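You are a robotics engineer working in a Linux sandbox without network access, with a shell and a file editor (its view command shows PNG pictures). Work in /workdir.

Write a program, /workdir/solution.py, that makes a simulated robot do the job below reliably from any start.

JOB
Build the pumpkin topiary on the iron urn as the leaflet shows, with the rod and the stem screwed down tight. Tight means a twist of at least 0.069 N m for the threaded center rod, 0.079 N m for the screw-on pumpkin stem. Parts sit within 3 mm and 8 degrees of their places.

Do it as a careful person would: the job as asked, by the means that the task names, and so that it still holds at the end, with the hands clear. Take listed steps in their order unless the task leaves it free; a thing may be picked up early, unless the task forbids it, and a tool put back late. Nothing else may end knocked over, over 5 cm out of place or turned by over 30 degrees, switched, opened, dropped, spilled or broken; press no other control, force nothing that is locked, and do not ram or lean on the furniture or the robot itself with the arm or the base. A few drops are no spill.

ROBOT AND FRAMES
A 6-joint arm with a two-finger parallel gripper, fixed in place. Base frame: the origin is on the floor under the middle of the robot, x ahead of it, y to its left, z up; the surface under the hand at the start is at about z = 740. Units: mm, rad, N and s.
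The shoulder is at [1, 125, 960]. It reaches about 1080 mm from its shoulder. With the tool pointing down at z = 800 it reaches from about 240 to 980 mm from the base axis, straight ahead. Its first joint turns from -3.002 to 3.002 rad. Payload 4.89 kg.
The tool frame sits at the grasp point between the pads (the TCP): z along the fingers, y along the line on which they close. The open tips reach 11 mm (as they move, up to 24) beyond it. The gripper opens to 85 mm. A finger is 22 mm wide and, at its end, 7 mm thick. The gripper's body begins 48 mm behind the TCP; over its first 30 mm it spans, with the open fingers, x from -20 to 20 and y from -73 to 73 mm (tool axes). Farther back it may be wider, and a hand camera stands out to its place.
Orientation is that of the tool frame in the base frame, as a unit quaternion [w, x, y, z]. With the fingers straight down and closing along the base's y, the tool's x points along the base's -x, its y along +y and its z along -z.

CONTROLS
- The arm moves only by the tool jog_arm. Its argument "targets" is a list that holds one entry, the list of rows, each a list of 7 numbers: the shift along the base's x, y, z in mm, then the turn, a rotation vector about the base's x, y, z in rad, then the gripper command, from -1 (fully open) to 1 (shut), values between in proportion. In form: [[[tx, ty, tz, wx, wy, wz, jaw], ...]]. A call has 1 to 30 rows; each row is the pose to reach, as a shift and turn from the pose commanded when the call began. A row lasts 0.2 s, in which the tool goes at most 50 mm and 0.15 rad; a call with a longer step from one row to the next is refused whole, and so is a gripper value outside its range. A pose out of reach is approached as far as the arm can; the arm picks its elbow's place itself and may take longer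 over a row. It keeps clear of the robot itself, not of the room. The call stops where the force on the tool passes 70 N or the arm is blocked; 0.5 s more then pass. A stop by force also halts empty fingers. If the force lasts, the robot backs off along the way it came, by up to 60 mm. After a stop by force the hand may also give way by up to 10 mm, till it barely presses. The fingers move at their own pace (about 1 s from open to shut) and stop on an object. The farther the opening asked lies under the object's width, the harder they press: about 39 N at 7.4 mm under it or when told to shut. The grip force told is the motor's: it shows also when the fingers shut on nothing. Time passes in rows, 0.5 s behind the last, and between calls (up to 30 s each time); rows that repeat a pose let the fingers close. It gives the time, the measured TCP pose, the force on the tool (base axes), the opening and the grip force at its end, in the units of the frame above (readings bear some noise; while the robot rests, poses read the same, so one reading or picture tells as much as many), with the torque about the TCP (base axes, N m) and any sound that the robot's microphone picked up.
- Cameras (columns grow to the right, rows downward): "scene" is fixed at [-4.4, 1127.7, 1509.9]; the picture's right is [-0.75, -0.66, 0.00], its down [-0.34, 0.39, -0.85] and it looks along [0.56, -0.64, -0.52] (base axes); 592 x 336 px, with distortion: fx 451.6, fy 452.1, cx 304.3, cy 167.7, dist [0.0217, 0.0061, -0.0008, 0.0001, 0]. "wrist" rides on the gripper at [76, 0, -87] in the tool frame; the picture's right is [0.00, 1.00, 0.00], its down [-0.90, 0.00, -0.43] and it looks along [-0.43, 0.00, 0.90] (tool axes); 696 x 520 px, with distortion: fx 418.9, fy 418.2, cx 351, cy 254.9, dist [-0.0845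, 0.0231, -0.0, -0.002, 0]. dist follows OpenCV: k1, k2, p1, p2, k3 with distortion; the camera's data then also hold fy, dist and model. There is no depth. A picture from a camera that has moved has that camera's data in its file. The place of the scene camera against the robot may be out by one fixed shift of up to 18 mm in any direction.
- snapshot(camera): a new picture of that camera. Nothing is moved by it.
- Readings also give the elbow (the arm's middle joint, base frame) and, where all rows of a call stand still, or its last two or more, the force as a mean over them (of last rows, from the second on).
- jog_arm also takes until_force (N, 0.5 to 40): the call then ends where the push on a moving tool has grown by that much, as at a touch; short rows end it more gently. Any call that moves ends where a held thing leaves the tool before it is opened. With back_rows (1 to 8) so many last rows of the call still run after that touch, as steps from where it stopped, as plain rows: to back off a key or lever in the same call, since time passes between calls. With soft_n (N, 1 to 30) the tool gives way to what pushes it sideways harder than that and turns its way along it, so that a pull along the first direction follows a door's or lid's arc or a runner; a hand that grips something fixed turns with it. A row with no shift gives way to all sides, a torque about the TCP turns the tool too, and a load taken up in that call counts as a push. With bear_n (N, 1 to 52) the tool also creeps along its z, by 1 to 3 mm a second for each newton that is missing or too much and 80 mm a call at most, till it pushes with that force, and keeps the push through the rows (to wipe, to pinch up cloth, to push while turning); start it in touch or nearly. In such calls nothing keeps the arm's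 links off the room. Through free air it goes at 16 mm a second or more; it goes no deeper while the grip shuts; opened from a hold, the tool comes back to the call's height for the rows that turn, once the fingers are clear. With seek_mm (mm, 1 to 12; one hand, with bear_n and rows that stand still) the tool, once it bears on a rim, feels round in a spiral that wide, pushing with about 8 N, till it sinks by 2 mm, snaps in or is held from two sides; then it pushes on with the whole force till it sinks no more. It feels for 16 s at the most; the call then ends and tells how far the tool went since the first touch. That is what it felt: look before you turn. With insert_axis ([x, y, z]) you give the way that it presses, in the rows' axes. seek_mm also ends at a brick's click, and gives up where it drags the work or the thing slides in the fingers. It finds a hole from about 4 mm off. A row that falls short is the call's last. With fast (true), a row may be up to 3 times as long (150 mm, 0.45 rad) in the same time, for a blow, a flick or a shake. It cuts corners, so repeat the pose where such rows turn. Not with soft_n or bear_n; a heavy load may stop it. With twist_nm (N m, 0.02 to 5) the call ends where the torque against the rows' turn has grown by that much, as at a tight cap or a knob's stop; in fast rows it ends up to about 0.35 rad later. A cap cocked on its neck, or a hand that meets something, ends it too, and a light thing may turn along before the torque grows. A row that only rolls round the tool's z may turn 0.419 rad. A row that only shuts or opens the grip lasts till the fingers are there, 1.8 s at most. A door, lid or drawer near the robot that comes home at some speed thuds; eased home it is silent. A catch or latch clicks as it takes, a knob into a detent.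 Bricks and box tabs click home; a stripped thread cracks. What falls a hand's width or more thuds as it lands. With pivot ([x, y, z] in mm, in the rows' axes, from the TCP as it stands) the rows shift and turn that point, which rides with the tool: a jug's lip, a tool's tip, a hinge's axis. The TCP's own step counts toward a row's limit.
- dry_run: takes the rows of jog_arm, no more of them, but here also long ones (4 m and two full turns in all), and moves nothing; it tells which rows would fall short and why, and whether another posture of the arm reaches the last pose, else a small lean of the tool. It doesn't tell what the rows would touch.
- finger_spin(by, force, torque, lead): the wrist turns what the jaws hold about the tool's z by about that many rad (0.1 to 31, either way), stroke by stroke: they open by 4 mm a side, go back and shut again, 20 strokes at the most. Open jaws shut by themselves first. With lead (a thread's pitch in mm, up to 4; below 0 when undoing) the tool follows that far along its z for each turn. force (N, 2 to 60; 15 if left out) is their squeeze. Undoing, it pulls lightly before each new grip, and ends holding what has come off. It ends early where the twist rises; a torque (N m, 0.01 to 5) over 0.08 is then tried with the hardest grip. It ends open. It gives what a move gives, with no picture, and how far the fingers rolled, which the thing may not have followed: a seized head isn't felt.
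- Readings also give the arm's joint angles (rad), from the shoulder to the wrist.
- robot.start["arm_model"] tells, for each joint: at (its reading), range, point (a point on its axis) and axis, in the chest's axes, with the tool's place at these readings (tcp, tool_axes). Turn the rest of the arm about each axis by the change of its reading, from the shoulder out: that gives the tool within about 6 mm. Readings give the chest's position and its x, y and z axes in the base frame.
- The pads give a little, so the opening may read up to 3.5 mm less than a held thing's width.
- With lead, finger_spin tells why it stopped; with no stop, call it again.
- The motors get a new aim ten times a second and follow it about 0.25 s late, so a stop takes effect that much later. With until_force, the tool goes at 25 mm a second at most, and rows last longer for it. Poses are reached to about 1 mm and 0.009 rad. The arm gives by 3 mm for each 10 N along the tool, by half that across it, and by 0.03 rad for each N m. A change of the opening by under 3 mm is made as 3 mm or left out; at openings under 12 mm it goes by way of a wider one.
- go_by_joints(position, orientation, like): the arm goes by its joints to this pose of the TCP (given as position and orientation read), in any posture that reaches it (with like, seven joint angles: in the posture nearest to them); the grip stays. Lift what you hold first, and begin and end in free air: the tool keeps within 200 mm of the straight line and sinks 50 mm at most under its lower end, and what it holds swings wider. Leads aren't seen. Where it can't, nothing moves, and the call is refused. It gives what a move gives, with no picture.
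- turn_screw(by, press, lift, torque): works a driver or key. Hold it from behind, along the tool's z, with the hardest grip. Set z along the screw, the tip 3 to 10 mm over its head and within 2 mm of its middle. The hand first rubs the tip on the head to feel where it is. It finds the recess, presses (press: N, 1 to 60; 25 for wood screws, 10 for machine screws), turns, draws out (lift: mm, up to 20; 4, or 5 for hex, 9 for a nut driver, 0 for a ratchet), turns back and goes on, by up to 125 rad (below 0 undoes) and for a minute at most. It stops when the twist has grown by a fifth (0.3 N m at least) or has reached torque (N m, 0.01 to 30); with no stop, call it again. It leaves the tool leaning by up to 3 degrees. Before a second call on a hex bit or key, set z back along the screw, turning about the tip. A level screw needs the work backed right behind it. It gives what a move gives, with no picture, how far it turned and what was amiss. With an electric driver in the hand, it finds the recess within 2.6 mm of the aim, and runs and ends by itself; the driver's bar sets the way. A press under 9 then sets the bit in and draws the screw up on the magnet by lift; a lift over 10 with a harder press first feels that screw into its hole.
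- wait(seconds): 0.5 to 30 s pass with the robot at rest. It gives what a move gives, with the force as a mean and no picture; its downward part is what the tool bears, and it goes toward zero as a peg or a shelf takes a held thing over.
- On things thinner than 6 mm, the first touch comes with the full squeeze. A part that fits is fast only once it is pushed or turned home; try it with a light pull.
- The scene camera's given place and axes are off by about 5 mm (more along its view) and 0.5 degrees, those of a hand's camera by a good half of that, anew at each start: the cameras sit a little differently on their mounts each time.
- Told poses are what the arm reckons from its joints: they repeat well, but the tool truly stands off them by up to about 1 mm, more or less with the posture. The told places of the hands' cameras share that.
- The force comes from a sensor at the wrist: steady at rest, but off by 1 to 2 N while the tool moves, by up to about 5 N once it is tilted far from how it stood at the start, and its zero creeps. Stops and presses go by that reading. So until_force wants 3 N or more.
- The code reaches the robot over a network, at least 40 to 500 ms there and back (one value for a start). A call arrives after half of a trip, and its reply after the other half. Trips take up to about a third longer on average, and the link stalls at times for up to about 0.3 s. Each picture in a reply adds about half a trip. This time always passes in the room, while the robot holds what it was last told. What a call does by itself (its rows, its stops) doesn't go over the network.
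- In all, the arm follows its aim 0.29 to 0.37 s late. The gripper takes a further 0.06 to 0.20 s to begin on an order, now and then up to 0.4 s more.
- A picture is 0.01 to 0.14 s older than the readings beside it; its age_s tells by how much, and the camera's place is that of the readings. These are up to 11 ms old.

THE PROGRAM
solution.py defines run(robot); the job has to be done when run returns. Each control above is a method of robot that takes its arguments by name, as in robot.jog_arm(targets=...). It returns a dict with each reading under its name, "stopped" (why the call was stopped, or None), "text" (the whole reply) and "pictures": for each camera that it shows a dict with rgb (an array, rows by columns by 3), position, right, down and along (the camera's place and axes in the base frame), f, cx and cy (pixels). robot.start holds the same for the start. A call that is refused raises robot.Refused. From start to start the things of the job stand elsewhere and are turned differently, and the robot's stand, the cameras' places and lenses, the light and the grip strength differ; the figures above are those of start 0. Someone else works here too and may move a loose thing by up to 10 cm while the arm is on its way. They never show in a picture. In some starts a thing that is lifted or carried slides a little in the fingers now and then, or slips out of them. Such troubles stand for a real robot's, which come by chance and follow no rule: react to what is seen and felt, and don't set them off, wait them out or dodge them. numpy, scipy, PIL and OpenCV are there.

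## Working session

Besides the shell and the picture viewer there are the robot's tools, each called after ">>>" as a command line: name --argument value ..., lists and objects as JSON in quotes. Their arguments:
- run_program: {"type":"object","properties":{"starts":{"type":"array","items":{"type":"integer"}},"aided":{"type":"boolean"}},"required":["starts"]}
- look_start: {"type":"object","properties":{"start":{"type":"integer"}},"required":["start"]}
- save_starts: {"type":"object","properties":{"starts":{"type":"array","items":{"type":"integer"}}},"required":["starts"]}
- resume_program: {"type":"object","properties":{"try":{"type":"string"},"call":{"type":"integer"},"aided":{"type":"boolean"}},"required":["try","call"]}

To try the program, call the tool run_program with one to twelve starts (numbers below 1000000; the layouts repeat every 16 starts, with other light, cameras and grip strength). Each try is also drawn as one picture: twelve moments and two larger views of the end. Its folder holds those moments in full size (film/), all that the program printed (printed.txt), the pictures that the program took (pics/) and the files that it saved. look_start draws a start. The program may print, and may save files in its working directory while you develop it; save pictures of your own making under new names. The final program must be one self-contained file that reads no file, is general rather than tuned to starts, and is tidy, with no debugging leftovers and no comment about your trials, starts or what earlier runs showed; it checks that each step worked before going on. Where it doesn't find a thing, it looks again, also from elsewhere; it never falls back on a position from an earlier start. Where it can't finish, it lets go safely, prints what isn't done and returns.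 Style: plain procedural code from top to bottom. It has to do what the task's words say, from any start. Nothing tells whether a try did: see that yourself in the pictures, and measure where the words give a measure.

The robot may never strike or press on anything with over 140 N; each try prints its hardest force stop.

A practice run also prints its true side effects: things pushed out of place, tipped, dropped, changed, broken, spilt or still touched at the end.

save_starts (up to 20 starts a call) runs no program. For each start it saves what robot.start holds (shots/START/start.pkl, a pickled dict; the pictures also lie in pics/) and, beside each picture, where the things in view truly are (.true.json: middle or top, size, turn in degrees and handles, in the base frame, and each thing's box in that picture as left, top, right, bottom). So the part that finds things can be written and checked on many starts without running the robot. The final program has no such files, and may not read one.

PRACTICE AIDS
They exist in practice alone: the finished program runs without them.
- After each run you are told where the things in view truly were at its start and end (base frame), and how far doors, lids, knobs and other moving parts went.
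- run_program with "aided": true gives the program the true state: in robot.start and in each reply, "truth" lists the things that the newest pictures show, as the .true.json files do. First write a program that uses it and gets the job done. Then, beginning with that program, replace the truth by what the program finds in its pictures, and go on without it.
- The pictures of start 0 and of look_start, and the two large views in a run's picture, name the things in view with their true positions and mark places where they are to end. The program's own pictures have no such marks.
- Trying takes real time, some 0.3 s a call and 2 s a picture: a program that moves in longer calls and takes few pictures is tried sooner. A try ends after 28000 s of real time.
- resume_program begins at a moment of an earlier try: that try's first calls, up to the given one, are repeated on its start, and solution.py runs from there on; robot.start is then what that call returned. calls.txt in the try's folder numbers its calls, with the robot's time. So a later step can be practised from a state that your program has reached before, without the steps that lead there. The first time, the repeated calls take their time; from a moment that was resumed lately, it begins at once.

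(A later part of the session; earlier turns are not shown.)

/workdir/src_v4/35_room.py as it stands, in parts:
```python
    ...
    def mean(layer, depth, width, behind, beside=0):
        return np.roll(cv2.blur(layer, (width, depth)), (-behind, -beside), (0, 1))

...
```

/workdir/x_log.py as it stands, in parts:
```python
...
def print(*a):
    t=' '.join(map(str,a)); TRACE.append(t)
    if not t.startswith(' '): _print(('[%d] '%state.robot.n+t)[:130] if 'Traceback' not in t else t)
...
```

```bash
cd /workdir && cat src/00_head.py src/10_arm.py
```

```text
"""Builds the pumpkin topiary: rod, three pumpkins with two leaf collars between them, stem.

Units are mm, rad, N and N m. A part's pose is its foot (the middle of its underside) and
its axis (from the foot to the top). A tool pose is a position p and a rotation matrix R.
"""
from itertools import combinations, product
from types import SimpleNamespace

import cv2
import numpy as np
from scipy.ndimage import gaussian_filter1d, map_coordinates
from scipy.optimize import least_squares
from scipy.sparse.csgraph import dijkstra
from scipy.spatial import ConvexHull
from scipy.spatial.transform import Rotation

UP = np.array([0.0, 0.0, 1.0])
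HEADINGS = np.radians(np.arange(0, 360, 5))
TABLE_Z = 740.0
STEEP = 0.7  # a rod whose axis rises more than this stands rather than lies
CAMERA_MOUNT = np.array([76.0, 0.0, -87.0])  # the hand camera's place in the tool frame

# Radius and height of each thing.
SIZE = {
    "urn": (46.0, 80.0), "holder": (42.0, 35.0), "rod": (6.0, 141.0), "stem": (12.5, 32.0),
    "orange": (29.0, 44.0), "green": (29.0, 9.0), "white": (25.0, 38.0),
    "red": (26.0, 9.0), "blue": (21.0, 32.0),
}
NAME = {
    "urn": "iron urn", "holder": "rod holder", "rod": "center rod", "stem": "stem",
    "orange": "orange pumpkin", "green": "green collar", "white": "white pumpkin",
    "red": "red collar", "blue": "blue pumpkin",
}
STACK = ("orange", "green", "white", "red", "blue")  # the leaflet's steps 3 to 7
COLLARS = ("green", "red")
PARTS = ("rod", *STACK, "stem")  # in the leaflet's order
# How high over the urn's foot each part's foot ends.
SEAT_HEIGHT = {"rod": 72.0, "orange": 72.0, "green": 116.0, "white": 125.0, "red": 163.0, "blue": 172.0, "stem": 204.0}

# What the program has found out and last commanded.
state = SimpleNamespace()


class Setback(Exception):
    """A step did not go as planned; it may be tried again."""


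# ---------------------------------------------------------------- geometry

def unit(v):
    return v / np.linalg.norm(v, axis=-1, keepdims=True)


def level(angle):
    """The horizontal unit vector(s) with this heading."""
    angle = np.asarray(angle, float)
    return np.stack([np.cos(angle), np.sin(angle), np.zeros_like(angle)], -1)


def dot(a, b):
    return (a * b).sum(-1)


def turn_matrix(vector):
    return Rotation.from_rotvec(vector).as_matrix()


def turn_vector(matrix):
    return Rotation.from_matrix(matrix).as_rotvec()


def lean(heading, tilt):
    """Tool rotation(s) with level jaws and the camera's side toward heading.

    The fingers point tilt off straight down, toward heading: a positive tilt puts the
    camera above the hand.
    """
    heading, tilt = np.broadcast_arrays(np.asarray(heading, float), np.asarray(tilt, float))
    ahead, c, s = level(heading), np.cos(tilt)[..., None], np.sin(tilt)[..., None]
    x, z = c * ahead + s * UP, s * ahead - c * UP
    return np.stack([x, np.cross(z, x), z], -1)


def on_table(xy, height=0.0):
    return np.array([xy[0], xy[1], TABLE_Z + height])


def heading_of(v):
    return np.arctan2(v[..., 1], v[..., 0])


def pose_at(foot, axis=UP):
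    return SimpleNamespace(foot=np.array(foot, float), axis=axis)


def middle_of(name, pose):
    return pose.foot + SIZE[name][1] / 2 * pose.axis


def is_upright(pose):
    """Whether the part stands on its foot or on its top."""
    return abs(pose.axis[2]) > 0.995


def turned_over(name, pose):
    return pose_at(pose.foot + SIZE[name][1] * pose.axis, -pose.axis)


# ---------------------------------------------------------------- the arm and the hand

JOINT_LOW = np.array([-2.9, -1.2, 0.16, 0.2, 0.45, -2.92])
JOINT_HIGH = np.array([2.9, 1.85, 2.75, 4.2, 2.6, 2.92])
FULL_OPENING = 85.2
PAD_HALF_WIDTH = 11.0


def read_arm(start):
    """The first axis' place and the link lengths, from the robot's own description."""
    model = start["arm_model"]
    point, axis = np.array(model["point"]), np.array(model["axis"])
    upper, fore = (np.linalg.norm(np.cross(point[b] - point[a], axis[1])) for a, b in ((1, 3), (3, 4)))
    return SimpleNamespace(
        base=point[0] + np.round(start["chest position"]), upper=upper, fore=fore,
        side=(point[5] - point[0]) @ axis[1], link=(point[5] - point[6]) @ axis[5],
        hand=(np.array(model["tcp"]) - point[5]) @ axis[6])


def forward(q):
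    """For joint angles q: the tool pose, the elbow, the forearm's end and the wrist's corner."""
    arm = state.arm
    swing, shoulder, elbow, pitch, yaw, roll = (q[..., i, None] for i in range(6))
    ahead = level(swing[..., 0])
    left = np.cross(UP, ahead)
    bend = shoulder + elbow
    at_elbow = arm.base + arm.upper * (np.sin(shoulder) * ahead + np.cos(shoulder) * UP)
    fore_end = at_elbow + arm.fore * (np.sin(bend) * ahead + np.cos(bend) * UP)
    link = np.cos(bend - pitch) * ahead - np.sin(bend - pitch) * UP
    corner = fore_end + arm.side * left
    z = np.cos(yaw) * left + np.sin(yaw) * np.cross(left, link)
    x = -np.cos(roll) * link - np.sin(roll) * np.cross(z, link)
    p = corner + arm.link * link + arm.hand * z
    return p, np.stack([x, np.cross(z, x), z], -1), at_elbow, fore_end, corner


def inverse(p, R):
    """Elbow-up joint angles for tool pose(s), and how far each is from a joint's limit."""
    arm = state.arm
    z = R[..., 2]
    wrist = p - arm.hand * z - arm.base
    radius = np.maximum(np.hypot(wrist[..., 0], wrist[..., 1]), arm.side)
    swing = np.arctan2(wrist[..., 1], wrist[..., 0]) - np.arcsin(arm.side / radius)
    ahead = level(swing)
    left = np.cross(UP, ahead)
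    link = unit(np.cross(z, left) + 1e-9)
    fore_end = wrist - arm.link * link
    out, up = dot(fore_end, ahead), fore_end[..., 2]
    cosine = (out ** 2 + up ** 2 - arm.upper ** 2 - arm.fore ** 2) / (2 * arm.upper * arm.fore)
    elbow = np.arccos(np.clip(cosine, -1, 1))
    shoulder = np.arctan2(out, up) - np.arctan2(arm.fore * np.sin(elbow), arm.upper + arm.fore * np.cos(elbow))
    pitch = shoulder + elbow + np.arctan2(link[..., 2], dot(link, ahead))
    yaw = np.arccos(np.clip(dot(z, left), -1, 1))
    roll = np.arctan2(-dot(R[..., 0], np.cross(z, link)), -dot(R[..., 0], link))
    q = np.stack(np.broadcast_arrays(swing, shoulder, elbow, pitch, yaw, roll), -1)
    return q, np.minimum(q - JOINT_LOW, JOINT_HIGH - q).min(-1)


def tip_reach(opening):
    """How far the fingertips reach beyond the TCP; they swing on links 57 mm long."""
    return np.sqrt(57.15 ** 2 - (opening / 2 - 5.8) ** 2) - 32.8


def hand_balls(opening):
    """The hand as balls (x, y, z, radius) in the tool frame."""
    tip, half = tip_reach(opening), opening / 2
    balls = [(0, 0, z, 40) for z in range(-135, -280, -28)]
    balls += [(0, y, -70, 22) for y in (-20, 0, 20)] + [(0, 0, -112, 40)]
    balls += [(-41, y, z, 16) for y in (-7, 7) for z in (-90, -103)]
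    balls += [(81, 0, -98, 21), (55, 0, -111, 10)]
    for side in (-1, 1):
        balls += [(x, side * (half + 4), tip - back, 4.5) for x in (-7, 7) for back in (4, 15, 26)]
        balls += [(0, side * (half + 12), tip - 42, 17), (0, side * (half * 0.6 + 31), -50, 19),
                  (0, side * (half * 0.4 + 37), -72, 19)]
    return np.array(balls, float)


def part_balls(name, foot, axis):
    """A part as balls."""
    radius, height = SIZE[name]
    if height > 2 * radius:
        steps = np.linspace(radius, height - radius, 1 + int(height / radius / 1.5))
        return np.array([[*(foot + s * axis), radius] for s in steps])
    across = unit(np.cross(axis, np.eye(3)[np.argmin(np.abs(axis))]))
    rim = turn_matrix(np.outer(np.arange(12) * np.pi / 6, axis)) @ across * (radius - height / 2)
    return np.column_stack([foot + axis * height / 2 + rim, np.full(12, height / 2)])
```

```bash
cd /workdir && cat src/20_plan.py src/32_fit.py
```

```text
# ---------------------------------------------------------------- keeping clear

LEAFLET_WIDTH, LEAFLET_HEIGHT, LEAFLET_DEPTH = 420.0, 268.0, 200.0
LEAFLET_SLOPE = np.radians(64)


def posts(name):
    """The room that a thing takes up, as upright cylinders (x, y, radius, top)."""
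    thing = state.things[name]
    radius, height = SIZE[name]
    x, y, z = thing.foot
    if name == "urn":
        return [(x, y, radius, z + height - 4), (x, y, 56, z + 14)]
    if is_upright(thing):
        return [(x, y, radius + (2 if name == "rod" else 0), z + height)]
    return [(bx, by, r, bz + r) for bx, by, bz, r in part_balls(name, thing.foot, thing.axis)]


def room_round(name, pose):
    """The gap between a part and the thing nearest to it, and the way from that thing to the part."""
    balls = part_balls(name, pose.foot, pose.axis)
    others = np.array([post for other in state.things if other != name for post in posts(other)])
    gaps = np.linalg.norm(balls[:, None, :2] - others[:, :2], axis=-1) - balls[:, 3:] - others[:, 2]
    paper_gap = (leaflet_gap(balls[:, :3]) - balls[:, 3]).min()
    if paper_gap < gaps.min():
        return paper_gap, -state.leaflet[1]
    nearest = others[np.argmin(gaps.min(0))]
    return gaps.min(), unit((middle_of(name, pose) - nearest[:3]) * [1, 1, 0])


def may_lean(name, pose):
    """Whether the part has come down so near something that it may lean on it."""
    standing = name == "rod" and pose.axis[2] > STEEP
    return name in state.handled and not standing and room_round(name, pose)[0] < 10


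def body_balls(q, hand):
    """Middles and radii of the balls that stand for hand, wrist and forearm."""
    p, R, at_elbow, fore_end, corner = forward(q)
    wrist = p - state.arm.hand * R[..., 2]
    links = [corner + s * (wrist - corner) for s in (-0.2, 0.2, 0.6)]
    links += [fore_end + s * (corner - fore_end) for s in (-0.15, 0.15, 0.45, 0.75)]
    links += [fore_end + s * (at_elbow - fore_end) for s in (0.1, 0.2, 0.3, 0.42, 0.55, 0.7)]
    middles = np.concatenate([p[:, None] + hand[:, :3] @ R.transpose(0, 2, 1), np.stack(links, 1)], 1)
    return middles, np.concatenate([hand[:, 3], np.full(len(links), 46.0)])


def leaflet_gap(points):
    """The distance of points from the leaflet, a wedge on the table."""
    if state.leaflet is None:
        return np.where(np.hypot(points[..., 0], points[..., 1]) > 500, points[..., 2] - TABLE_Z - LEAFLET_HEIGHT, 999)
    middle, back = state.leaflet
    offset = points - middle
    depth, height = offset @ back, offset[..., 2]
    beside = np.abs(offset @ np.cross(UP, back)) - LEAFLET_WIDTH / 2
    face = np.max([height * np.cos(LEAFLET_SLOPE) - depth * np.sin(LEAFLET_SLOPE), -depth,
                   height - LEAFLET_HEIGHT, depth - LEAFLET_DEPTH], 0)
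    return np.hypot(np.maximum(face, 0), np.maximum(beside, 0)) + np.minimum(np.maximum(face, beside), 0)


def clearance(q, hand, skip=()):
    """For each row of joint angles, the least gap between the robot and the room.

    The things named in skip may come near the hand, though not near the arm.
    """
    middles, radii = body_balls(np.atleast_2d(q), hand)
    gaps = middles[..., 2] - TABLE_Z - radii
    if skip:  # to grip, the fingertips go down to the table
        gaps[:, :len(hand)] += np.where(hand[:, 2] > -30, 60, 0)
    gaps = np.minimum(gaps, leaflet_gap(middles) - radii - 4)
    inside = -(middles[..., :2] @ state.room[:, :2].T + state.room[:, 2]).max(-1)
    gaps = np.minimum(gaps, inside - radii - 10)
    for name in state.things:
        first = len(hand) if name in skip else 0
        for x, y, radius, top in posts(name):
            out = np.hypot(middles[:, first:, 0] - x, middles[:, first:, 1] - y) - radius
            over = middles[:, first:, 2] - top
            gap = np.hypot(np.maximum(out, 0), np.maximum(over, 0)) + np.minimum(np.maximum(out, over), 0)
            gaps[:, first:] = np.minimum(gaps[:, first:], gap - radii[first:])
    return gaps.min(1)


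def present_hand():
    """The balls of the hand as it is now, with what it holds."""
    balls = hand_balls(state.reply["opening"])
    if state.held:
        balls = np.vstack([balls, part_balls(state.held.name, state.held.foot, state.held.axis)])
    return balls


def travel_cost(a, b):
    return np.linalg.norm((b - a) * [700, 600, 400, 250, 250, 100], axis=-1)


def between(a, b, step=18.0):
    return np.linspace(a, b, 2 + int(travel_cost(a, b) / step))


def way_points(q):
    """Joint angles of poses above this one, also drawn in toward the robot and less tilted."""
    p, R = forward(q)[:2]
    inward = -unit((p - state.arm.base) * [1, 1, 0])
    upright = turn_matrix(np.cross(R[:, 2], -UP)) @ R
    places = p + np.array(list(product((0, 50, 120, 200, 280, 360), (0, 60, 160, 320)))) @ [UP, inward]
    found = [inverse(places, np.broadcast_to(turned, (len(places), 3, 3))) for turned in (R, upright)]
    return np.vstack([angles[slack > 0] for angles, slack in found])


def find_route(start, goal):
    """The shortest chain of way points from start to goal that keeps clear.

    Near its ends the way may be as tight as they are. If there is none, more way points are
    drawn at random and less room will do.
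    """
    hand = present_hand()
    ends = np.array([start, goal])
    end_gaps = clearance(ends, hand)

    def is_clear(a, b):
        path = between(a, b)
        needed = end_gaps - 1.5 + 0.15 * travel_cost(path[:, None], ends)
        return (clearance(path, hand) >= np.minimum(needed.min(1), margin)).all()

    nodes = np.vstack([way_points(start), way_points(goal)])
    for margin in (25, 15, 4):
        usable = np.vstack([ends, nodes[clearance(nodes, hand) > margin]])
        cost = travel_cost(usable[:, None], usable) + 20
        for _ in range(500):
            before = dijkstra(cost, indices=0, return_predecessors=True)[1]
            if before[1] < 0:
                break
            route = [1]
            while route[0]:
                route.insert(0, before[route[0]])
            blocked = next((step for step in zip(route, route[1:]) if not is_clear(*usable[list(step)])), None)
            if blocked is None:
                return usable[route]
            cost[blocked] = cost[blocked[::-1]] = np.inf
        drawn = np.repeat(ends, 40, 0) + state.random.normal(0, [0.15, 0.2, 0.3, 0.4, 0.4, 0.6], (80, 6))
        nodes = np.vstack([nodes, np.clip(drawn, JOINT_LOW, JOINT_HIGH)])
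    raise Setback("no clear way for the arm")


def rate_poses(points, R, hand, skip=()):
    """For tool rotations R, each to be taken through the poses points[0], points[1] ...:
    the least clearance (far below zero if out of reach) and a cost of the posture."""
    q, slack = inverse(np.asarray(points), np.broadcast_to(R, (len(points), *R.shape)))
    slack = slack.min(0)
    gap = np.full(len(R), -999.0)
    reached = slack > 0
    if reached.any():
        gap[reached] = np.min([clearance(stage[reached], hand, skip) for stage in q], 0)
    cost = 60 * np.maximum(0.2 - slack, 0) + 0.004 * travel_cost(joints(), q[-1])
    return gap, cost


# ---------------------------------------------------------------- moving

CARRYING_PACE = 0.6  # of the empty hand's


def joints():
    return np.array(state.reply["joint angles"])[[0, 1, 3, 4, 5, 6]]


def tool_pose():
    w, x, y, z = state.reply["orientation"]
    return np.array(state.reply["position"], float), Rotation.from_quat([x, y, z, w]).as_matrix()


def held_pose(in_hand=None):
    """The pose of the held part in the base frame."""
    in_hand = in_hand or state.held
    p, R = tool_pose()
    return pose_at(p + R @ in_hand.foot, R @ in_hand.axis)


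def send(rows, **options):
    """One call of jog_arm; rows are (shift, turn) from the commanded pose."""
    targets = [[*map(float, shift), *map(float, turn), float(state.jaw)] for shift, turn in rows]
    state.reply = state.robot.jog_arm(targets=[targets], **options)
    return state.reply["stopped"]


def follow(poses, **options):
    """Goes through the tool poses, one a row, and tells why it stopped early, if it did."""
    p, R = tool_pose()
    while poses:
        count = min(len(poses), 16)
        rows = [(to - p, turn_vector(to_R @ R.T)) for to, to_R in poses[:count]]
        p, R = poses[count - 1]
        poses = poses[count:]
        stopped = send(rows if poses else rows + rows[-1:], **options)
        if stopped:
            return stopped
        if np.linalg.norm(tool_pose()[0] - p) > 8:
            return "the arm fell short"
    return None


def line(goal, goal_R=None, step=30.0, **options):
    """Moves the tool in a straight line."""
    p, R = tool_pose()
    turn = np.zeros(3) if goal_R is None else turn_vector(goal_R @ R.T)
    count = 1 + int(max(np.linalg.norm(goal - p) / step, np.linalg.norm(turn) / 0.12))
    return follow([(p + s * (goal - p), turn_matrix(s * turn) @ R) for s in np.arange(1, count + 1) / count], **options)


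def poses_along(a, b):
    """Tool poses, one a row, on the straight way between two sets of joint angles."""
    path = between(a, b, 5.0)
    p, R = forward(path)[:2]
    steps = np.maximum(np.linalg.norm(np.diff(p, axis=0), axis=1) / 42,
                       Rotation.from_matrix(R[1:] @ R[:-1].transpose(0, 2, 1)).magnitude() / 0.13)
    done = np.concatenate([[0], np.cumsum(steps)]) / (CARRYING_PACE if state.held else 1)
    marks = np.linspace(0, done[-1], 2 + int(done[-1]))[1:]
    return list(zip(*forward(np.column_stack([np.interp(marks, done, angles) for angles in path.T]))[:2]))


def travel(goal, goal_R):
    """Moves the tool to a pose by a clear route, halting at its corners."""
    q, slack = inverse(goal, goal_R)
    if slack < -0.03:
        raise Setback("the pose is out of reach")
    route = find_route(joints(), q)
    legs = [poses_along(a, b) for a, b in zip(route, route[1:])]
    stopped = follow([pose for leg in legs for pose in leg + leg[-1:]][:-2] + [(goal, goal_R)])
    if stopped:
        raise Setback(f"stopped on the way ({stopped})")


def set_jaws(opening):
    """Drives the jaws toward an opening (0 grips with full force) and gives the opening reached."""
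    state.jaw = float(np.clip(1 - 2 * opening / FULL_OPENING, -1, 1))
    send([(np.zeros(3), np.zeros(3))] * 2)
    return state.reply["opening"]


# ---------------------------------------------------------------- fitting outlines

def barrel(radius, height):
    return [[(height * s, radius * r) for low, r in ((0.0, 0.5), (0.07, 0.79), (0.2, 0.92), (0.4, 0.98))
             for s in (low, 1 - low)]]


# Each thing's shape as convex pieces, each given by its rings (height, radius).
# Of the urn only the moss counts; of the rod in its holder, what sticks out.
ROD_TOP, ROD_STUD = [(127.3, 5.9), (130.5, 3.8)], [(130.5, 2.9), (139.2, 2.9), (140.6, 2.0)]
SHAPE = {
    "urn": [[(71.0, 40.8)]],
    "rod": [[(0, 5.9), *ROD_TOP], ROD_STUD], "stored rod": [[(30, 6.1), *ROD_TOP], ROD_STUD],
    "stem": [[(0, 12.3), (4, 10.8)], [(4, 10.8), (9, 9.0)], [(9, 9.0), (16, 8.1)], [(16, 8.1), (31, 7.6)]],
    "orange": barrel(29, 44), "white": barrel(25.3, 38), "blue": barrel(21, 32),
    "green": [[(0, 21), (3, 28.4), (5, 28.4), (9, 21)]], "red": [[(0, 20), (3, 25.5), (5, 25.5), (9, 20)]],
}
MOUTH = {"orange": [[(44, 8.4)]], "white": [[(38, 8.6)]], "blue": [[(31.7, 8.4)]]}  # the rim of a pumpkin's hole
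CIRCLE = level(np.arange(48) * np.pi / 24)
ALONG_TABLE = [[20.0, 0, 0], [0, 20.0, 0]]


def ramp(values, low, high):
    return np.clip((values - low) / (high - low), 0, 1)


def likeness(view, name):
    """How well each pixel has the thing's colour, from 0 to 1."""
    red, blue, light = view.red, view.blue, view.light
    if name in ("orange", "red"):
        return ramp(red, 0.15, 0.6)
    if name in ("green", "urn"):
        return ramp(blue, -0.08, -0.45) * ramp(red, 0.35, 0.2)
    if name == "blue":
        return ramp(blue, 0.0, 0.3)
    if name == "white":
        overexposed = view.rgb[..., 0] > np.maximum(248, view.rgb[..., 1] - 2)
        return np.maximum(ramp(red, 0.01, 0.09), overexposed) * ramp(light, -1.0, -0.4) * ramp(blue, -0.2, -0.08)
    return ramp(red, 0.05, 0.25) * ramp(light, 0.3, -0.3)


def outline(view, rings, pose):
    """The corners of a piece's outline in the picture, and the outward normals of its sides."""
    across = unit(np.cross(pose.axis, [0.6, -0.48, 0.64]))
    circle = CIRCLE @ [across, np.cross(pose.axis, across), pose.axis]
    pixels = to_pixels(view, np.vstack([pose.foot + s * pose.axis + r * circle for s, r in rings]))
    corners = pixels[cv2.convexHull(pixels.astype(np.float32), returnPoints=False)[:, 0]]
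    sides = np.roll(corners, -1, 0) - corners
    return corners, unit(sides[:, ::-1] * [1, -1])


def outside(view, pieces, pose, pixels):
    """How far, in pixels, these pixels lie outside the shape's outline."""
    return np.min([(pixels @ normals.T - dot(corners, normals)).max(1)
                   for corners, normals in (outline(view, rings, pose) for rings in pieces)], 0)


def cover(view, outlines, margin=0):
    """The pixels within any of these convex outlines."""
    mask = np.zeros(view.hidden.shape, np.uint8)
    for corners in outlines:
        if np.abs(corners).max() < 1e5:  # else it is behind the camera
            cv2.fillConvexPoly(mask, cv2.convexHull(corners.round().astype(np.int32)), 1)
    return cv2.dilate(mask, disc(margin)) > 0


def silhouette(view, name, pose, margin=0):
    return cover(view, [outline(view, rings, pose)[0] for rings in SHAPE[name]], margin)


def without(view, masks):
    """The view with these parts of it left out."""
    return SimpleNamespace(**vars(view) | {"hidden": np.any([view.hidden, *masks], 0)})


def find_edges(view, signal, pieces, pose, reach):
    """Pixels within reach of the outline where the signal falls off outward.

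    A signal of several channels may change either way. Also gives how many points of the
    outline were in sight, and how many there are.
    """
    points, normals = [], []
    for rings in pieces:
        corners, side_normals = outline(view, rings, pose)
        closed = np.vstack([corners, corners[:1]])
        along = np.concatenate([[0], np.cumsum(np.linalg.norm(np.diff(closed, axis=0), axis=1))])
        marks = np.linspace(0, along[-1], int(np.clip(along[-1] / 2, 40, 300)), endpoint=False)
        points.append(np.column_stack([np.interp(marks, along, values) for values in closed.T]))
        normals.append(side_normals[np.searchsorted(along, marks, "right") - 1])
    points, normals = np.vstack(points), np.vstack(normals)
    outer = outside(view, pieces, pose, points + normals) > 0.5
    in_sight = outer & (sample(view.hidden.view(np.uint8), points, 1.0) < 0.5)
    offsets = np.arange(-reach - 2, reach + 2.1, 0.5)
    paths = points[in_sight, None] + offsets[:, None] * normals[in_sight, None]
    falls = [-2 * gaussian_filter1d(sample(channel, paths, np.nan), 1.5, axis=1, order=1) for channel in signal]
    fall = np.nan_to_num(falls[0] if len(falls) == 1 else np.linalg.norm(falls, axis=0))
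    fall *= sample(view.hidden.view(np.uint8), paths) < 0.5
    best = np.argmax(fall * np.exp(-0.5 * (offsets / reach) ** 2), 1)
    peak = fall[np.arange(len(best)), best]
    weights = np.maximum(fall - 0.6 * peak[:, None], 0) * (np.abs(np.arange(len(offsets)) - best[:, None]) < 5)
    found = peak > 0.04
    pixels = (weights[found, :, None] * paths[found]).sum(1) / weights[found].sum(1)[:, None]
    return SimpleNamespace(pixels=pixels, in_sight=in_sight.sum(), total=outer.sum())


def edge_signals(view, name, pose, mm, fine):
    """Each outline of the thing, with the signal that falls off across it and the way that blur shifts it."""
    if "rod" in name or (name == "stem" and fine):
        return [(view, SHAPE[name], np.moveaxis(view.rgb, 2, 0) / np.percentile(view.rgb[::4, ::4], 75), 0.7)]
    alike = likeness(view, name)
    if name not in MOUTH or unit(view.place - pose.foot - SIZE[name][1] * pose.axis) @ pose.axis < 0.3:
        return [(view, SHAPE[name], [alike], 0.7)]
    hole = ramp(cv2.dilate(view.light, disc(2.5 / mm)) - view.light, 0.05, 0.4) if name == "white" else -alike
    return [(view, SHAPE[name], [alike], 0.7), (view, MOUTH[name], [hole], -0.7)]


def fit(views, name, guess, shifts, turns=(), reach=10.0):
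    """The pose near guess whose outline fits the pictures.

    The rows of shifts and turns are the ways in which it may differ, each as long as is likely.
    The result tells which share of the outline is in sight (seen), which share of that is matched
    (match), and how it ranks among other poses (merit): a pumpkin's mouth in its place counts extra.
    """
    ways = np.array([[*shift, 0, 0, 0] for shift in shifts] + [[0, 0, 0, *turn] for turn in turns] + [[0] * 6])
    half = SHAPE[name][-1][-1][0] / 2 if name not in STACK else SIZE[name][1] / 2
    mm = np.mean([np.linalg.norm(guess.foot + half * guess.axis - view.place) / view.focus for view in views])
    rough = max(0.8, (1.0 if name in STACK else 0.3) / mm)  # lobes and leaves make an outline rough

    def posed(amounts):
        change = amounts @ ways
        axis = turn_matrix(change[3:]) @ guess.axis
        return pose_at(guess.foot + change[:3] + half * (guess.axis - axis), axis)

    def misses(amounts):  # the last amount is the blur that widens or narrows the whole outline
        pose = posed(amounts)
        return [(outside(view, pieces, pose, found.pixels) - amounts[-1] * blur) / rough
                for (view, pieces, _, blur), found in zip(signals, edges)]

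    amounts, nudges = np.zeros(len(ways)), 0.01 * np.eye(len(ways))
    for stage, band in enumerate((reach, reach / 2, min(reach / 2, 3.0 if name in STACK else 1.5))):
        band = max(band / mm, 3.0)
        signals = [signal for view in views for signal in edge_signals(view, name, posed(amounts), mm, stage == 2)]
        edges = [find_edges(view, signal, pieces, posed(amounts), band) for view, pieces, signal, _ in signals]
        for _ in range(4):
            miss = np.concatenate(misses(amounts))
            slope = np.array([np.concatenate(misses(amounts + nudge)) - miss for nudge in nudges]) / 0.01
            weights = 40 / max(len(miss), 40) / (1 + (miss / max(1.0, band / rough / 4)) ** 2)
            amounts -= np.linalg.solve(slope * weights @ slope.T + np.eye(len(ways)), slope * weights @ miss + amounts)
    pose = posed(amounts)
    pose.edges = edges[0].pixels
    pose.seen = edges[0].in_sight / max(edges[0].total, 1)
    left = [np.abs(miss) for miss in misses(amounts)]
    pose.match = np.mean([(miss < 2).sum() / max(found.in_sight, 10) for miss, found in zip(left, edges)])
    stray = np.mean([np.minimum(miss, 2).sum() / max(len(miss), 1) for miss in left])
    pose.merit = pose.match - 0.3 * stray + 0.2 * (len(signals) > len(views))
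    return pose
```

```bash
cd /workdir && cat src/60_build.py; ls runs/052_start1086; ls runs/052_start1086/pics | head -80; cat dev2.py
```

```text
# ---------------------------------------------------------------- building

TIGHT = {"rod": 0.069, "stem": 0.079}
SPARE_TWIST = 0.045  # aimed for on top of that
FREE_TWIST = 0.04  # a thread that still runs takes less
CREEP_STEP = 0.04
THREAD_LENGTH, PITCH = 6.0, 1.0
FIRST_TURN = 0.9  # made in the grip in which the part was set on its thread
# Where to feel for a stud: ahead of the hand, which is less well known, and along its jaws.
FEELING_STEPS = 1.4 * np.array([(0, 0), (0, 0), (2, 0), (-2, 0), (1, 1.7), (-1, -1.7), (-1, 1.7), (1, -1.7),
                                (4, 0), (-4, 0)])


def carry_over(name):
    """Carries the held part to just over the tip that it goes onto; gives the tool's rotation."""
    def mounting():
        R = choose_mounting(name, state.held)
        if R is None:
            raise Setback(f"the {NAME[name]} can't be mounted in this grip")
        return R

    tilt = np.clip(upright_tilt(state.held.axis), -0.3, 0.55)
    check_hold(look_at_urn(heading_of(np.cross(mounting()[:, 1], -UP)), tilt))
    R = mounting()
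    travel(mounting_places(name, state.held, R)[2], R)
    for count in range(4):
        shift = check_hold(look())
        R = stand_up(state.held, R)
        if line(mounting_places(name, state.held, R)[1], R, step=4, until_force=6):
            raise Setback("the hand met something over the urn")
        if shift < 1.2:
            break
    return R


def sink_to(z, R, step, spread):
    """Lowers the tool, going on from where it has been pushed aside; where it sticks, feels round that far."""
    stuck_at, offsets = None, []
    for _ in range(30):
        p = tool_pose()[0]
        if p[2] < z + 2 or not line(p + (z - p[2]) * UP, R, step=step, until_force=5):
            return True
        check_grip(state.held.name)
        if stuck_at is None or tool_pose()[0][2] < stuck_at[2] - 2:
            stuck_at = tool_pose()[0]
            push = heading_of(state.reply["contact_force"] - state.held.free_force)
            offsets = [np.zeros(3), *(spread * level(push + np.radians([0, 60, -60, 120, -120, 180])))]
        if not offsets:
            break
        offset = offsets.pop(0)
        if offset.any():
            line(stuck_at + offset + 3 * UP, R, step=1, until_force=5)
    return False


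def note_mounted(name):
    state.mounted.append(name)
    state.turned = 0.0
    note(name, pose_at(seat_of(name)))


def note_if_on_rod(view, name):
    """Notes the part as mounted if the view from above shows its colour all round the rod."""
    radius, height = SIZE[name]
    ring = seat_of(name) + height * UP + np.linspace(12, 0.75 * radius, 4)[:, None, None] * CIRCLE
    if np.mean(sample(likeness(view, name), to_pixels(view, ring)) > 0.5) > 0.6:
        note_mounted(name)


def thread_on(name):
    """Lowers a pumpkin or collar down the rod onto its seat."""
    R = carry_over(name)
    seat, over, above = mounting_places(name, state.held, R)
    state.held.free_force = np.array(state.reply["contact_force"])
    if not (sink_to(over[2] - HOVER - 20, R, 2.5, 2.0) and sink_to(seat[2] + 9, R, 5, 0.7)
            and line(tool_pose()[0] - 17 * UP, R, step=1.5, until_force=4)):
        line(tool_pose()[0] * [1, 1, 0] + above[2] * UP, R, step=5, until_force=8)
        raise Setback(f"the {NAME[name]} did not go down the rod onto its seat")
    release()
    line(above, R)
    view = look()
    note_if_on_rod(view, name)
    if name not in state.mounted:
        raise Setback(f"the {NAME[name]} is not on the rod")
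    find_urn(view)


def arc(axis, angle, pitch=0.0, step=0.135):
    """Tool poses for a clockwise turn about an upright axis, from where the tool is."""
    p, R = tool_pose()
    angles = np.linspace(0, angle, 2 + int(abs(angle) / step))[1:]
    return [(axis + turn @ (p - axis) - pitch * a / (2 * np.pi) * UP, turn @ R)
            for a, turn in zip(angles, turn_matrix(np.outer(-angles, UP)))]


def set_on_thread(name):
    """Sets the rod or the stem on its stud, proves the hold by a light pull and starts the thread."""
    R = carry_over(name)
    over = mounting_places(name, state.held, R)[1]
    ahead, aside = np.cross(R[:, 1], -UP), R[:, 1]
    for offset in FEELING_STEPS @ [ahead, aside]:
        line(over + offset - (HOVER - 4) * UP, R, step=2, until_force=5)
        line(over + offset - (HOVER + 9) * UP, R, step=1, until_force=4)
        line(tool_pose()[0] - 4 * UP, R, step=0.7, until_force=5)
        pulled = line(tool_pose()[0] + 5 * UP, R, step=0.7, until_force=4)
        check_grip(name)
        if pulled:
            break
    else:
        line(over, R)
        raise Setback(f"the {NAME[name]} did not take the thread")
    poses = arc(held_pose().foot, FIRST_TURN, PITCH)
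    q, slack = inverse(*map(np.array, zip(*poses)))
    free = (slack > 0) & (clearance(q, hand_balls(GRIP[name][0]), ["urn", *state.mounted]) > 5)
    follow(poses[:np.cumprod(free).sum()])
    release()
    note_mounted(name)
    state.turned = FIRST_TURN
    rise(55)


def choose_stroke(name, pose):
    """The heading and tilt in which to grip the part, and how far the hand can turn from there."""
    options = []
    for tilt in np.radians([0, -6, -12, -20, -30, 12, 30]):
        R = lean(HEADINGS, tilt)
        p, hand = grip_place(name, pose, R), hand_balls(GRIP[name][0] + 16)
        free = rate_poses([p, p - THREAD_LENGTH * UP], R, hand, ["urn", *state.mounted])[0] > 5
        turns = free_turns(free) * (rate_poses([p + 45 * UP], R, hand, ["urn", *state.mounted])[0] > 5)
        options.append((turns.max() - 4 * abs(tilt), HEADINGS[np.argmax(turns)], tilt, turns.max()))
    _, heading, tilt, sweep = max(options)
    if sweep < 0.5:
        raise Setback(f"no room to turn the {NAME[name]}")
    return heading, tilt, sweep


def twist():
    return state.reply["ft_torque"][2]


def creep(name, axis, room, at_rest):
    """Turns on in small steps while there is a twist and it is short of the aim; gives the twist."""
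    twists = [0.0] * 3
    for count in range(int(min(room, 0.9) / CREEP_STEP)):
        (to, _), = arc(axis, CREEP_STEP)
        send([(to - tool_pose()[0], -CREEP_STEP * UP)])
        twists.append(twist() - at_rest)
        recent = np.mean(twists[-3:])
        if recent > TIGHT[name] + SPARE_TWIST or (count > 2 and recent < FREE_TWIST):
            break
    return np.mean(twists[-3:])


def screw_tight(name):
    """Screws the part down in strokes until its twist is well over what counts as tight."""
    width = GRIP[name][0] + 16
    set_jaws(width)
    for _ in range(3):
        raised = pose_at(seat_of(name) + (THREAD_LENGTH - PITCH * state.turned / (2 * np.pi)) * UP)
        heading, tilt, sweep = choose_stroke(name, raised)
        R = lean(heading, tilt)
        travel(grip_place(name, raised, R) + 45 * UP, R)
        if find_urn(look()) < 6:
            break
    axis = seat_of(name)

    def stroke_pose(angle):
        left = np.clip(THREAD_LENGTH - PITCH * state.turned / (2 * np.pi), 0, None)
        R = lean(heading - angle, tilt)
        return grip_place(name, pose_at(axis + left * UP), R), R

    def turn_to(angle, step, **options):
        angles = np.linspace(turn_made(), angle, 2 + int(abs(angle - turn_made()) / step))[1:]
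        return follow([stroke_pose(a) for a in angles], **options)

    def turn_made():
        return (heading - heading_of(np.cross(tool_pose()[1][:, 1], -UP)) + 0.2) % (2 * np.pi) - 0.2

    if line(*stroke_pose(0), step=5, until_force=6):
        raise Setback(f"the hand met something on its way down to the {NAME[name]}")
    snug, twists, full_turn = False, [], 2 * np.pi * THREAD_LENGTH / PITCH
    while state.turned < 2 * full_turn and len(twists) < 4 and max(twists, default=0) < TIGHT[name] + SPARE_TWIST:
        if turn_made() > sweep - 0.45:
            turn_to(0, 0.135)
        at_rest, begun = twist(), turn_made()
        set_jaws(0)
        check_grip(name)
        if snug:
            reached = creep(name, axis, sweep - begun, at_rest)
            snug = reached > FREE_TWIST
            twists = twists + [reached] if snug else []
        else:
            near_end = state.turned + sweep - begun > full_turn - 1.5
            snug = bool(turn_to(sweep, 0.09 if near_end else 0.135, twist_nm=0.06))
        state.turned += turn_made() - begun
        set_jaws(width)
    rise(60)
    if max(twists, default=0) < TIGHT[name] + SPARE_TWIST / 3:
        raise Setback(f"the {NAME[name]} does not get tight")
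    if state.turned < 0.6 * full_turn:
        raise Setback(f"the {NAME[name]} jams before it is down")


def look_for_lost(name):
    """A part that has slipped over the urn may have come down in its place."""
    if name in STACK:
        note_if_on_rod(look_at_urn(tilt=np.radians(9)), name)
    elif name == "rod" and np.linalg.norm(locate(name).foot - seat_of(name)) < 4:
        note_mounted(name)


def mount(name):
    if name not in state.things and not state.held:
        look_for_lost(name)
    if name not in state.mounted:
        if not state.held:
            fetch(name)
        if name in STACK:
            thread_on(name)
        else:
            set_on_thread(name)
    if name not in STACK:
        screw_tight(name)


def clear_the_way(name):
    """Moves the part now, should it be out of reach once the parts before it are mounted."""
    for _ in range(3):
        if can_take_in_turn(name, locate(name), False) or choose_grip(name, state.things[name], False) is None:
            return
        shift_part(name)


def recover():
    """After a setback: draws back, and sets down what has slid in the grip or failed in it before."""
    state.reply = state.robot.wait(seconds=1.5)
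    if holds_something():
        rise(30)
    if holds_something():
        state.held.setbacks += 1
        if not in_grip(state.held.name) or state.held.setbacks > (3 if state.held.name == "rod" else 1):
            put_down()
    else:
        release()
        rise(LIFT)


def attempt(step, *arguments):
    """Does a step and tells whether it worked."""
    try:
        step(*arguments)
    except (Setback, state.robot.Refused) as setback:
        print(f"setback: {setback}")
        return False
    return True


def persist(step, *arguments):
    """Does a step, tries it again after setbacks, and tells whether it worked in the end."""
    for _ in range(10):
        if attempt(step, *arguments):
            return True
        attempt(recover)
    return False


def begin(robot):
    picture = robot.start["pictures"]["wrist"]
    state.robot, state.reply, state.arm = robot, robot.start, read_arm(robot.start)
    state.jaw, state.held, state.leaflet, state.tint = -1.0, None, None, None
    state.things, state.mounted, state.handled = {}, [], set()
    state.random = np.random.default_rng(0)
    middles, radii = body_balls(joints()[None], present_hand())
    round_arm = [middle + (radius + 20) * CIRCLE[::6] for middle, radius in zip(middles[0], radii)]
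    state.start_room = np.vstack([200 * CIRCLE, *round_arm])[:, :2]  # where the robot stands there is no wall
    state.table_map = np.zeros(GRID.shape[:2], bool)
    view = make_view(picture)
    state.mount = np.concatenate([(view.place - tool_pose()[0]) @ view.axes, np.zeros(3)])


def run(robot):
    begin(robot)
    to_do = list(PARTS)
    if persist(survey) and persist(calibrate):
        for name in PARTS[1:]:
            persist(clear_the_way, name)
        while to_do and persist(mount, to_do[0]):
            to_do.pop(0)
    if state.held:
        attempt(put_down)
    rise(100)
    if to_do:
        print("not done:", ", ".join(NAME[name] for name in to_do))
calls.txt
film
film.png
log.pkl
pics
printed.txt
solution.py
trace.txt
000_scene.json
000_scene.png
000_wrist.json
000_wrist.png
001_scene.json
001_scene.png
005_wrist.json
005_wrist.png
008_wrist.json
008_wrist.png
010_wrist.json
010_wrist.png
013_wrist.json
013_wrist.png
015_wrist.json
015_wrist.png
018_wrist.json
018_wrist.png
020_wrist.json
020_wrist.png
024_wrist.json
024_wrist.png
027_wrist.json
027_wrist.png
029_wrist.json
029_wrist.png
032_wrist.json
032_wrist.png
036_wrist.json
036_wrist.png
043_scene.json
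043_scene.png
047_wrist.json
047_wrist.png
050_wrist.json
050_wrist.png
052_wrist.json
052_wrist.png
055_wrist.json
055_wrist.png
058_wrist.json
058_wrist.png
061_wrist.json
061_wrist.png
063_wrist.json
063_wrist.png
067_wrist.json
067_wrist.png
070_wrist.json
070_wrist.png
074_wrist.json
074_wrist.png
077_wrist.json
077_wrist.png
081_wrist.json
081_wrist.png
083_wrist.json
083_wrist.png
087_wrist.json
087_wrist.png
091_wrist.json
091_wrist.png
098_scene.json
098_scene.png
102_wrist.json
102_wrist.png
104_wrist.json
104_wrist.png
106_wrist.json
106_wrist.png
109_wrist.json
109_wrist.png
111_wrist.json
111_wrist.png
114_wrist.json
114_wrist.png
116_wrist.json
116_wrist.png
118_wrist.json
118_wrist.png
import sys,pickle,glob,time,json
exec(''.join(open(f).read() for f in sorted(glob.glob('src/*.py'))))
from mont import mont
from PIL import Image
np.set_printoptions(precision=2,suppress=True,linewidth=200)
NS=SimpleNamespace
src=open('dev.py').read(); exec(src[src.index('KEY='):src.index('state.table_edges=')]); exec(src[src.rindex('def draw'):])
def load(d):
    global L,D,SN
    D='runs/'+d; L=pickle.load(open(D+'/log.pkl','rb')); SN=[e for e in L if e['call']=='snapshot']; return L
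def at(n):
    """state as at the last snapshot up to call n, readings of call n"""
    e=[e for e in SN if e['n']<=n][-1]; state.handled=set(); vars(state).update(pickle.loads(e["state"]))
    r=[x for x in L if x['n']<=n and 'position' in x]; state.reply=r[-1] if r else e['reply']; return e
def pic(n):
    e=L[n-1]; (c,p),=e['pic'].items(); f=sorted(glob.glob(D+'/pics/*.png'))
    f=[x for x in f if not x.split('/')[-1].startswith('000')]
    return dict(p,rgb=np.array(Image.open(f[SN.index(e)-len(SN)]).convert('RGB')))
def view_at(n):
    at(n); return hand_view(pic(n))
```

```bash
cd /workdir && head -60 runs/052_start1086/trace.txt; cat runs/052_start1086/printed.txt | head -30; cat mont.py; cat t_exp2.py; python3 - <<'E'
import glob,numpy as np
from PIL import Image
from mont import mont
f=sorted(glob.glob('runs/052_start1086/pics/*wrist.png'))[:16]
ims=[Image.open(x).convert('RGB').resize((464,346)) for x in f]
W=Image.new('RGB',(464*4,346*4))
for i,m in enumerate(ims): W.paste(m,(464*(i%4),346*(i//4)))
W.save('m1086.png')
for x in f:
    a=np.array(Image.open(x).convert('RGB')); print(x[-13:], (a.min(-1)>=250).mean().round(2),(a.max(-1)>=250).mean().round(2), np.median(a.reshape(-1,3),0))
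E
```

```text
  [30] search raised Setback('stopped on the way (the arm fell short)')
  [30] survey raised Setback('stopped on the way (the arm fell short)')
setback: stopped on the way (the arm fell short)
      [73] t160 stopped in row 14: the arm was blocked (forearm on something outside) [746.5, -166.1, 1080.9] F [0.1, 0.1, -0.4] T -0.01
  [73] search raised Setback('stopped on the way (stopped in row 14: the arm was blocked (forearm on something outside); the commanded pose is now the measured one)')
  [73] survey raised Setback('stopped on the way (stopped in row 14: the arm was blocked (forearm on something outside); the commanded pose is now the measured one)')
setback: stopped on the way (stopped in row 14: the arm was blocked (forearm on something outside); the commanded pose is now the measured one)
      [76] t164 stopped in row 3: the arm was blocked [746.8, -166.2, 1092.1] F [-0.1, 0.3, -0.8] T 0.0
      [115] t256 stopped in row 16: the arm was blocked (forearm on something outside) [802.7, -171.2, 1069.2] F [0.4, -0.7, 0.1] T -0.01
  [115] search raised Setback('stopped on the way (stopped in row 16: the arm was blocked (forearm on something outside); the commanded pose is now the measured one)')
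  [115] survey raised Setback('stopped on the way (stopped in row 16: the arm was blocked (forearm on something outside); the commanded pose is now the measured one)')
setback: stopped on the way (stopped in row 16: the arm was blocked (forearm on something outside); the commanded pose is now the measured one)
      [174] t370 stopped in row 3: the arm was blocked [469.7, -171.3, 1090.7] F [0.0, -0.5, -0.1] T -0.03
  [174] search raised Setback('stopped on the way (stopped in row 3: the arm was blocked; the commanded pose is now the measured one)')
  [174] survey raised Setback('stopped on the way (stopped in row 3: the arm was blocked; the commanded pose is now the measured one)')
setback: stopped on the way (stopped in row 3: the arm was blocked; the commanded pose is now the measured one)
      [238] t504 stopped in row 16: the force on the tool passed its limit at 70 N (the readings are from after the stop) [661.7, -236.9, 1063.4] F [1.2, 1.8, 0.2] T -0.05
  [238] search raised Setback('stopped on the way (stopped in row 16: the force on the tool passed its limit at 70 N (the readings are from after the stop); the commanded pose is now the measured one)')
  [238] survey raised Setback('stopped on the way (stopped in row 16: the force on the tool passed its limit at 70 N (the readings are from after the stop); the commanded pose is now the measured one)')
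setback: stopped on the way (stopped in row 16: the force on the tool passed its limit at 70 N (the readings are from after the stop); the commanded pose is now the measured one)
      [301] t626 stopped in row 6: the arm was blocked (forearm on something outside) [832.7, -156.1, 1076.2] F [-0.1, 0.1, -0.3] T 0.0
  [301] search raised Setback('stopped on the way (stopped in row 6: the arm was blocked (forearm on something outside); the commanded pose is now the measured one)')
  [301] survey raised Setback('stopped on the way (stopped in row 6: the arm was blocked (forearm on something outside); the commanded pose is now the measured one)')
setback: stopped on the way (stopped in row 6: the arm was blocked (forearm on something outside); the commanded pose is now the measured one)
      [348] t708 stopped in row 6: the arm was blocked (forearm on something outside) [611.9, -186.8, 1084.0] F [0.8, 0.6, 0.3] T -0.01
  [348] search raised Setback('stopped on the way (stopped in row 6: the arm was blocked (forearm on something outside); the commanded pose is now the measured one)')
  [348] survey raised Setback('stopped on the way (stopped in row 6: the arm was blocked (forearm on something outside); the commanded pose is now the measured one)')
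setback: stopped on the way (stopped in row 6: the arm was blocked (forearm on something outside); the commanded pose is now the measured one)
      [351] t712 stopped in row 3: the arm was blocked [611.3, -186.9, 1093.1] F [1.1, 0.4, -1.0] T -0.04
      [414] t836 stopped in row 4: the arm was blocked (forearm on something outside) [771.7, -237.3, 1070.2] F [0.8, 0.7, 0.0] T -0.06
  [414] search raised Setback('stopped on the way (stopped in row 4: the arm was blocked (forearm on something outside); the commanded pose is now the measured one)')
  [414] survey raised Setback('stopped on the way (stopped in row 4: the arm was blocked (forearm on something outside); the commanded pose is now the measured one)')
setback: stopped on the way (stopped in row 4: the arm was blocked (forearm on something outside); the commanded pose is now the measured one)
      [417] t840 stopped in row 3: the arm was blocked (forearm on something outside) [771.9, -237.5, 1080.4] F [0.6, 0.5, -0.4] T -0.06
      [469] t936 stopped in row 4: the arm was blocked [938.9, -105.5, 1067.4] F [0.1, -0.1, -0.5] T 0.0
  [469] search raised Setback('stopped on the way (stopped in row 4: the arm was blocked; the commanded pose is now the measured one)')
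  [469] survey raised Setback('stopped on the way (stopped in row 4: the arm was blocked; the commanded pose is now the measured one)')
setback: stopped on the way (stopped in row 4: the arm was blocked; the commanded pose is now the measured one)
      [515] t1021 stopped in row 8: the arm was blocked (forearm on something outside) [622.7, -181.6, 1086.1] F [0.3, 0.8, -0.5] T 0.01
  [515] search raised Setback('stopped on the way (stopped in row 8: the arm was blocked (forearm on something outside); the commanded pose is now the measured one)')
  [515] survey raised Setback('stopped on the way (stopped in row 8: the arm was blocked (forearm on something outside); the commanded pose is now the measured one)')
setback: stopped on the way (stopped in row 8: the arm was blocked (forearm on something outside); the commanded pose is now the measured one)
      [518] t1025 stopped in row 4: the arm was blocked [622.4, -181.7, 1115.4] F [0.1, 0.5, -0.1] T 0.0
      [519] t1026 stopped in row 3: the arm was blocked [623.2, -181.4, 1126.2] F [0.1, 0.2, -0.5] T -0.02
not done: center rod, orange pumpkin, green collar, white pumpkin, red collar, blue pumpkin, stem
[30] setback: stopped on the way (the arm fell short)
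[73] setback: stopped on the way (stopped in row 14: the arm was blocked (forearm on something outside); the commanded pose is now
[115] setback: stopped on the way (stopped in row 16: the arm was blocked (forearm on something outside); the commanded pose is no
[174] setback: stopped on the way (stopped in row 3: the arm was blocked; the commanded pose is now the measured one)
[238] setback: stopped on the way (stopped in row 16: the force on the tool passed its limit at 70 N (the readings are from after 
[301] setback: stopped on the way (stopped in row 6: the arm was blocked (forearm on something outside); the commanded pose is now
[348] setback: stopped on the way (stopped in row 6: the arm was blocked (forearm on something outside); the commanded pose is now
[414] setback: stopped on the way (stopped in row 4: the arm was blocked (forearm on something outside); the commanded pose is now
[469] setback: stopped on the way (stopped in row 4: the arm was blocked; the commanded pose is now the measured one)
[515] setback: stopped on the way (stopped in row 8: the arm was blocked (forearm on something outside); the commanded pose is now
[519] not done: center rod, orange pumpkin, green collar, white pumpkin, red collar, blue pumpkin, stem
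import sys,cv2,numpy as np,glob
def mont(out,files,cols=2,scale=1.0,rot=False,crop=None,gain=1.0):
    ims=[]
    for f in files:
        a=cv2.imread(f) if isinstance(f,str) else f
        if crop: a=a[crop[1]:crop[3],crop[0]:crop[2]]
        if rot: a=a[::-1,::-1]
        a=np.clip(a.astype(float)*gain,0,255).astype(np.uint8)
        a=cv2.resize(a,None,fx=scale,fy=scale,interpolation=cv2.INTER_CUBIC if scale>1 else cv2.INTER_AREA)
        if isinstance(f,str): cv2.putText(a,f.split('/')[-1][:-4],(3,14),0,0.45,(0,255,255),1)
        ims.append(a)
    h=max(i.shape[0] for i in ims);w=max(i.shape[1] for i in ims)
    ims=[cv2.copyMakeBorder(i,0,h-i.shape[0],0,w-i.shape[1],0) for i in ims]
    while len(ims)%cols: ims.append(np.zeros_like(ims[0]))
    cv2.imwrite(out,np.vstack([np.hstack(ims[i:i+cols]) for i in range(0,len(ims),cols)]))
exec(open('dev2.py').read())
from multiprocessing import Pool
from collections import Counter
K={'urn':'cast','rod':'threaded','orange':'orange','green':'green','white':'white','red':'red leaf','blue':'blue','stem':'stem'}
def job(d):
    load(d[5:]); out=[]
    e0=[e for e in SN if 'wrist' in e['pic']][0]; base=np.percentile(pic(e0['n'])['rgb'][...,1],60)
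    for level_ in LEVELS:
        g=1 if level_==0 else level_/base
        def P(n):
            p=pic(n); p['rgb']=np.clip(p['rgb']*g,0,255).astype(np.uint8); return p
        at(e0['n']); state.tint=None; v0=hand_view(P(e0['n'])); tint=v0.tint
        m,b,s=find_leaflet([v0]); at(SN[-1]['n']); out.append((level_,'leaf',s>0.78,bool(np.linalg.norm(m-state.leaflet[0])<20 and s>0.55),d))
        for e in SN:
            k=e['stack'][-2]
            if k not in('search','sight_again','carry_over','thread_on'): continue
            at(e['n']); state.tint=tint; v=hand_view(P(e['n'])); T={n:t for n in K for t in e.get('truth') or [] if K[n] in t['name']}
            if k=='carry_over':
                if state.held.name in T and in_grip(state.held.name):
                    try: check_hold(v); ok=np.linalg.norm(middle_of(state.held.name,held_pose())-T[state.held.name]['centre'])<3.5
                    except Setback: ok=False
                    out.append((level_,'hold '+state.held.name,ok,ok,d))
            elif k=='thread_on':
                n=PARTS[len(state.mounted)]; note_if_on_rod(v,n); out.append((level_,'on '+n,n in state.mounted,True,d))
            else:
                for n,t in T.items():
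                    if n in state.mounted or n in state.handled: continue
                    px=to_pixels(v,t['centre']); near=np.linalg.norm(v.tcp-t['centre'])<130
                    if k=='sight_again' and not (near and n==PARTS[len(state.mounted)]): continue
                    if k=='search' and not (60<px[0]<630 and 50<px[1]<330): continue
                    p=sight(v,n); out.append((level_,k[:3]+' '+n,p is not None and np.linalg.norm((middle_of(n,p)-t['centre'])[:2])<(4 if k!='search' else 25),p is None or np.linalg.norm((middle_of(n,p)-t['centre'])[:2])<(4 if k!='search' else 25),d))
    return out
LEVELS=eval(sys.argv[1])
with Pool(2) as P: H=sum(P.map(job,sorted(sum([glob.glob(a) for a in sys.argv[2:]],[]))),[])
for lv in LEVELS:
    S=[h for h in H if h[0]==lv]; n=Counter(h[1] for h in S); ok=Counter(h[1] for h in S if h[2]); ok2=Counter(h[1] for h in S if h[3])
    print(lv,'; '.join('%s %d(%d)/%d'%(k,ok[k],ok2[k],n[k]) for k in sorted(n) if ok[k]<n[k]))
000_wrist.png 0.43 0.76 [254. 254. 231.]
005_wrist.png 0.67 0.81 [255. 255. 254.]
008_wrist.png 0.7 0.82 [255. 255. 254.]
010_wrist.png 0.71 0.8 [255. 255. 254.]
013_wrist.png 0.73 0.83 [255. 255. 254.]
015_wrist.png 0.61 0.77 [254. 254. 254.]
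018_wrist.png 0.74 0.82 [255. 255. 254.]
020_wrist.png 0.37 0.76 [254. 254. 237.]
024_wrist.png 0.63 0.79 [255. 255. 254.]
027_wrist.png 0.62 0.8 [255. 254. 254.]
029_wrist.png 0.77 0.81 [255. 255. 254.]
032_wrist.png 0.75 0.85 [255. 255. 254.]
036_wrist.png 0.2 0.7 [254. 254. 219.]
047_wrist.png 0.68 0.81 [255. 255. 254.]
050_wrist.png 0.77 0.83 [255. 255. 254.]
052_wrist.png 0.67 0.8 [255. 255. 254.]
```

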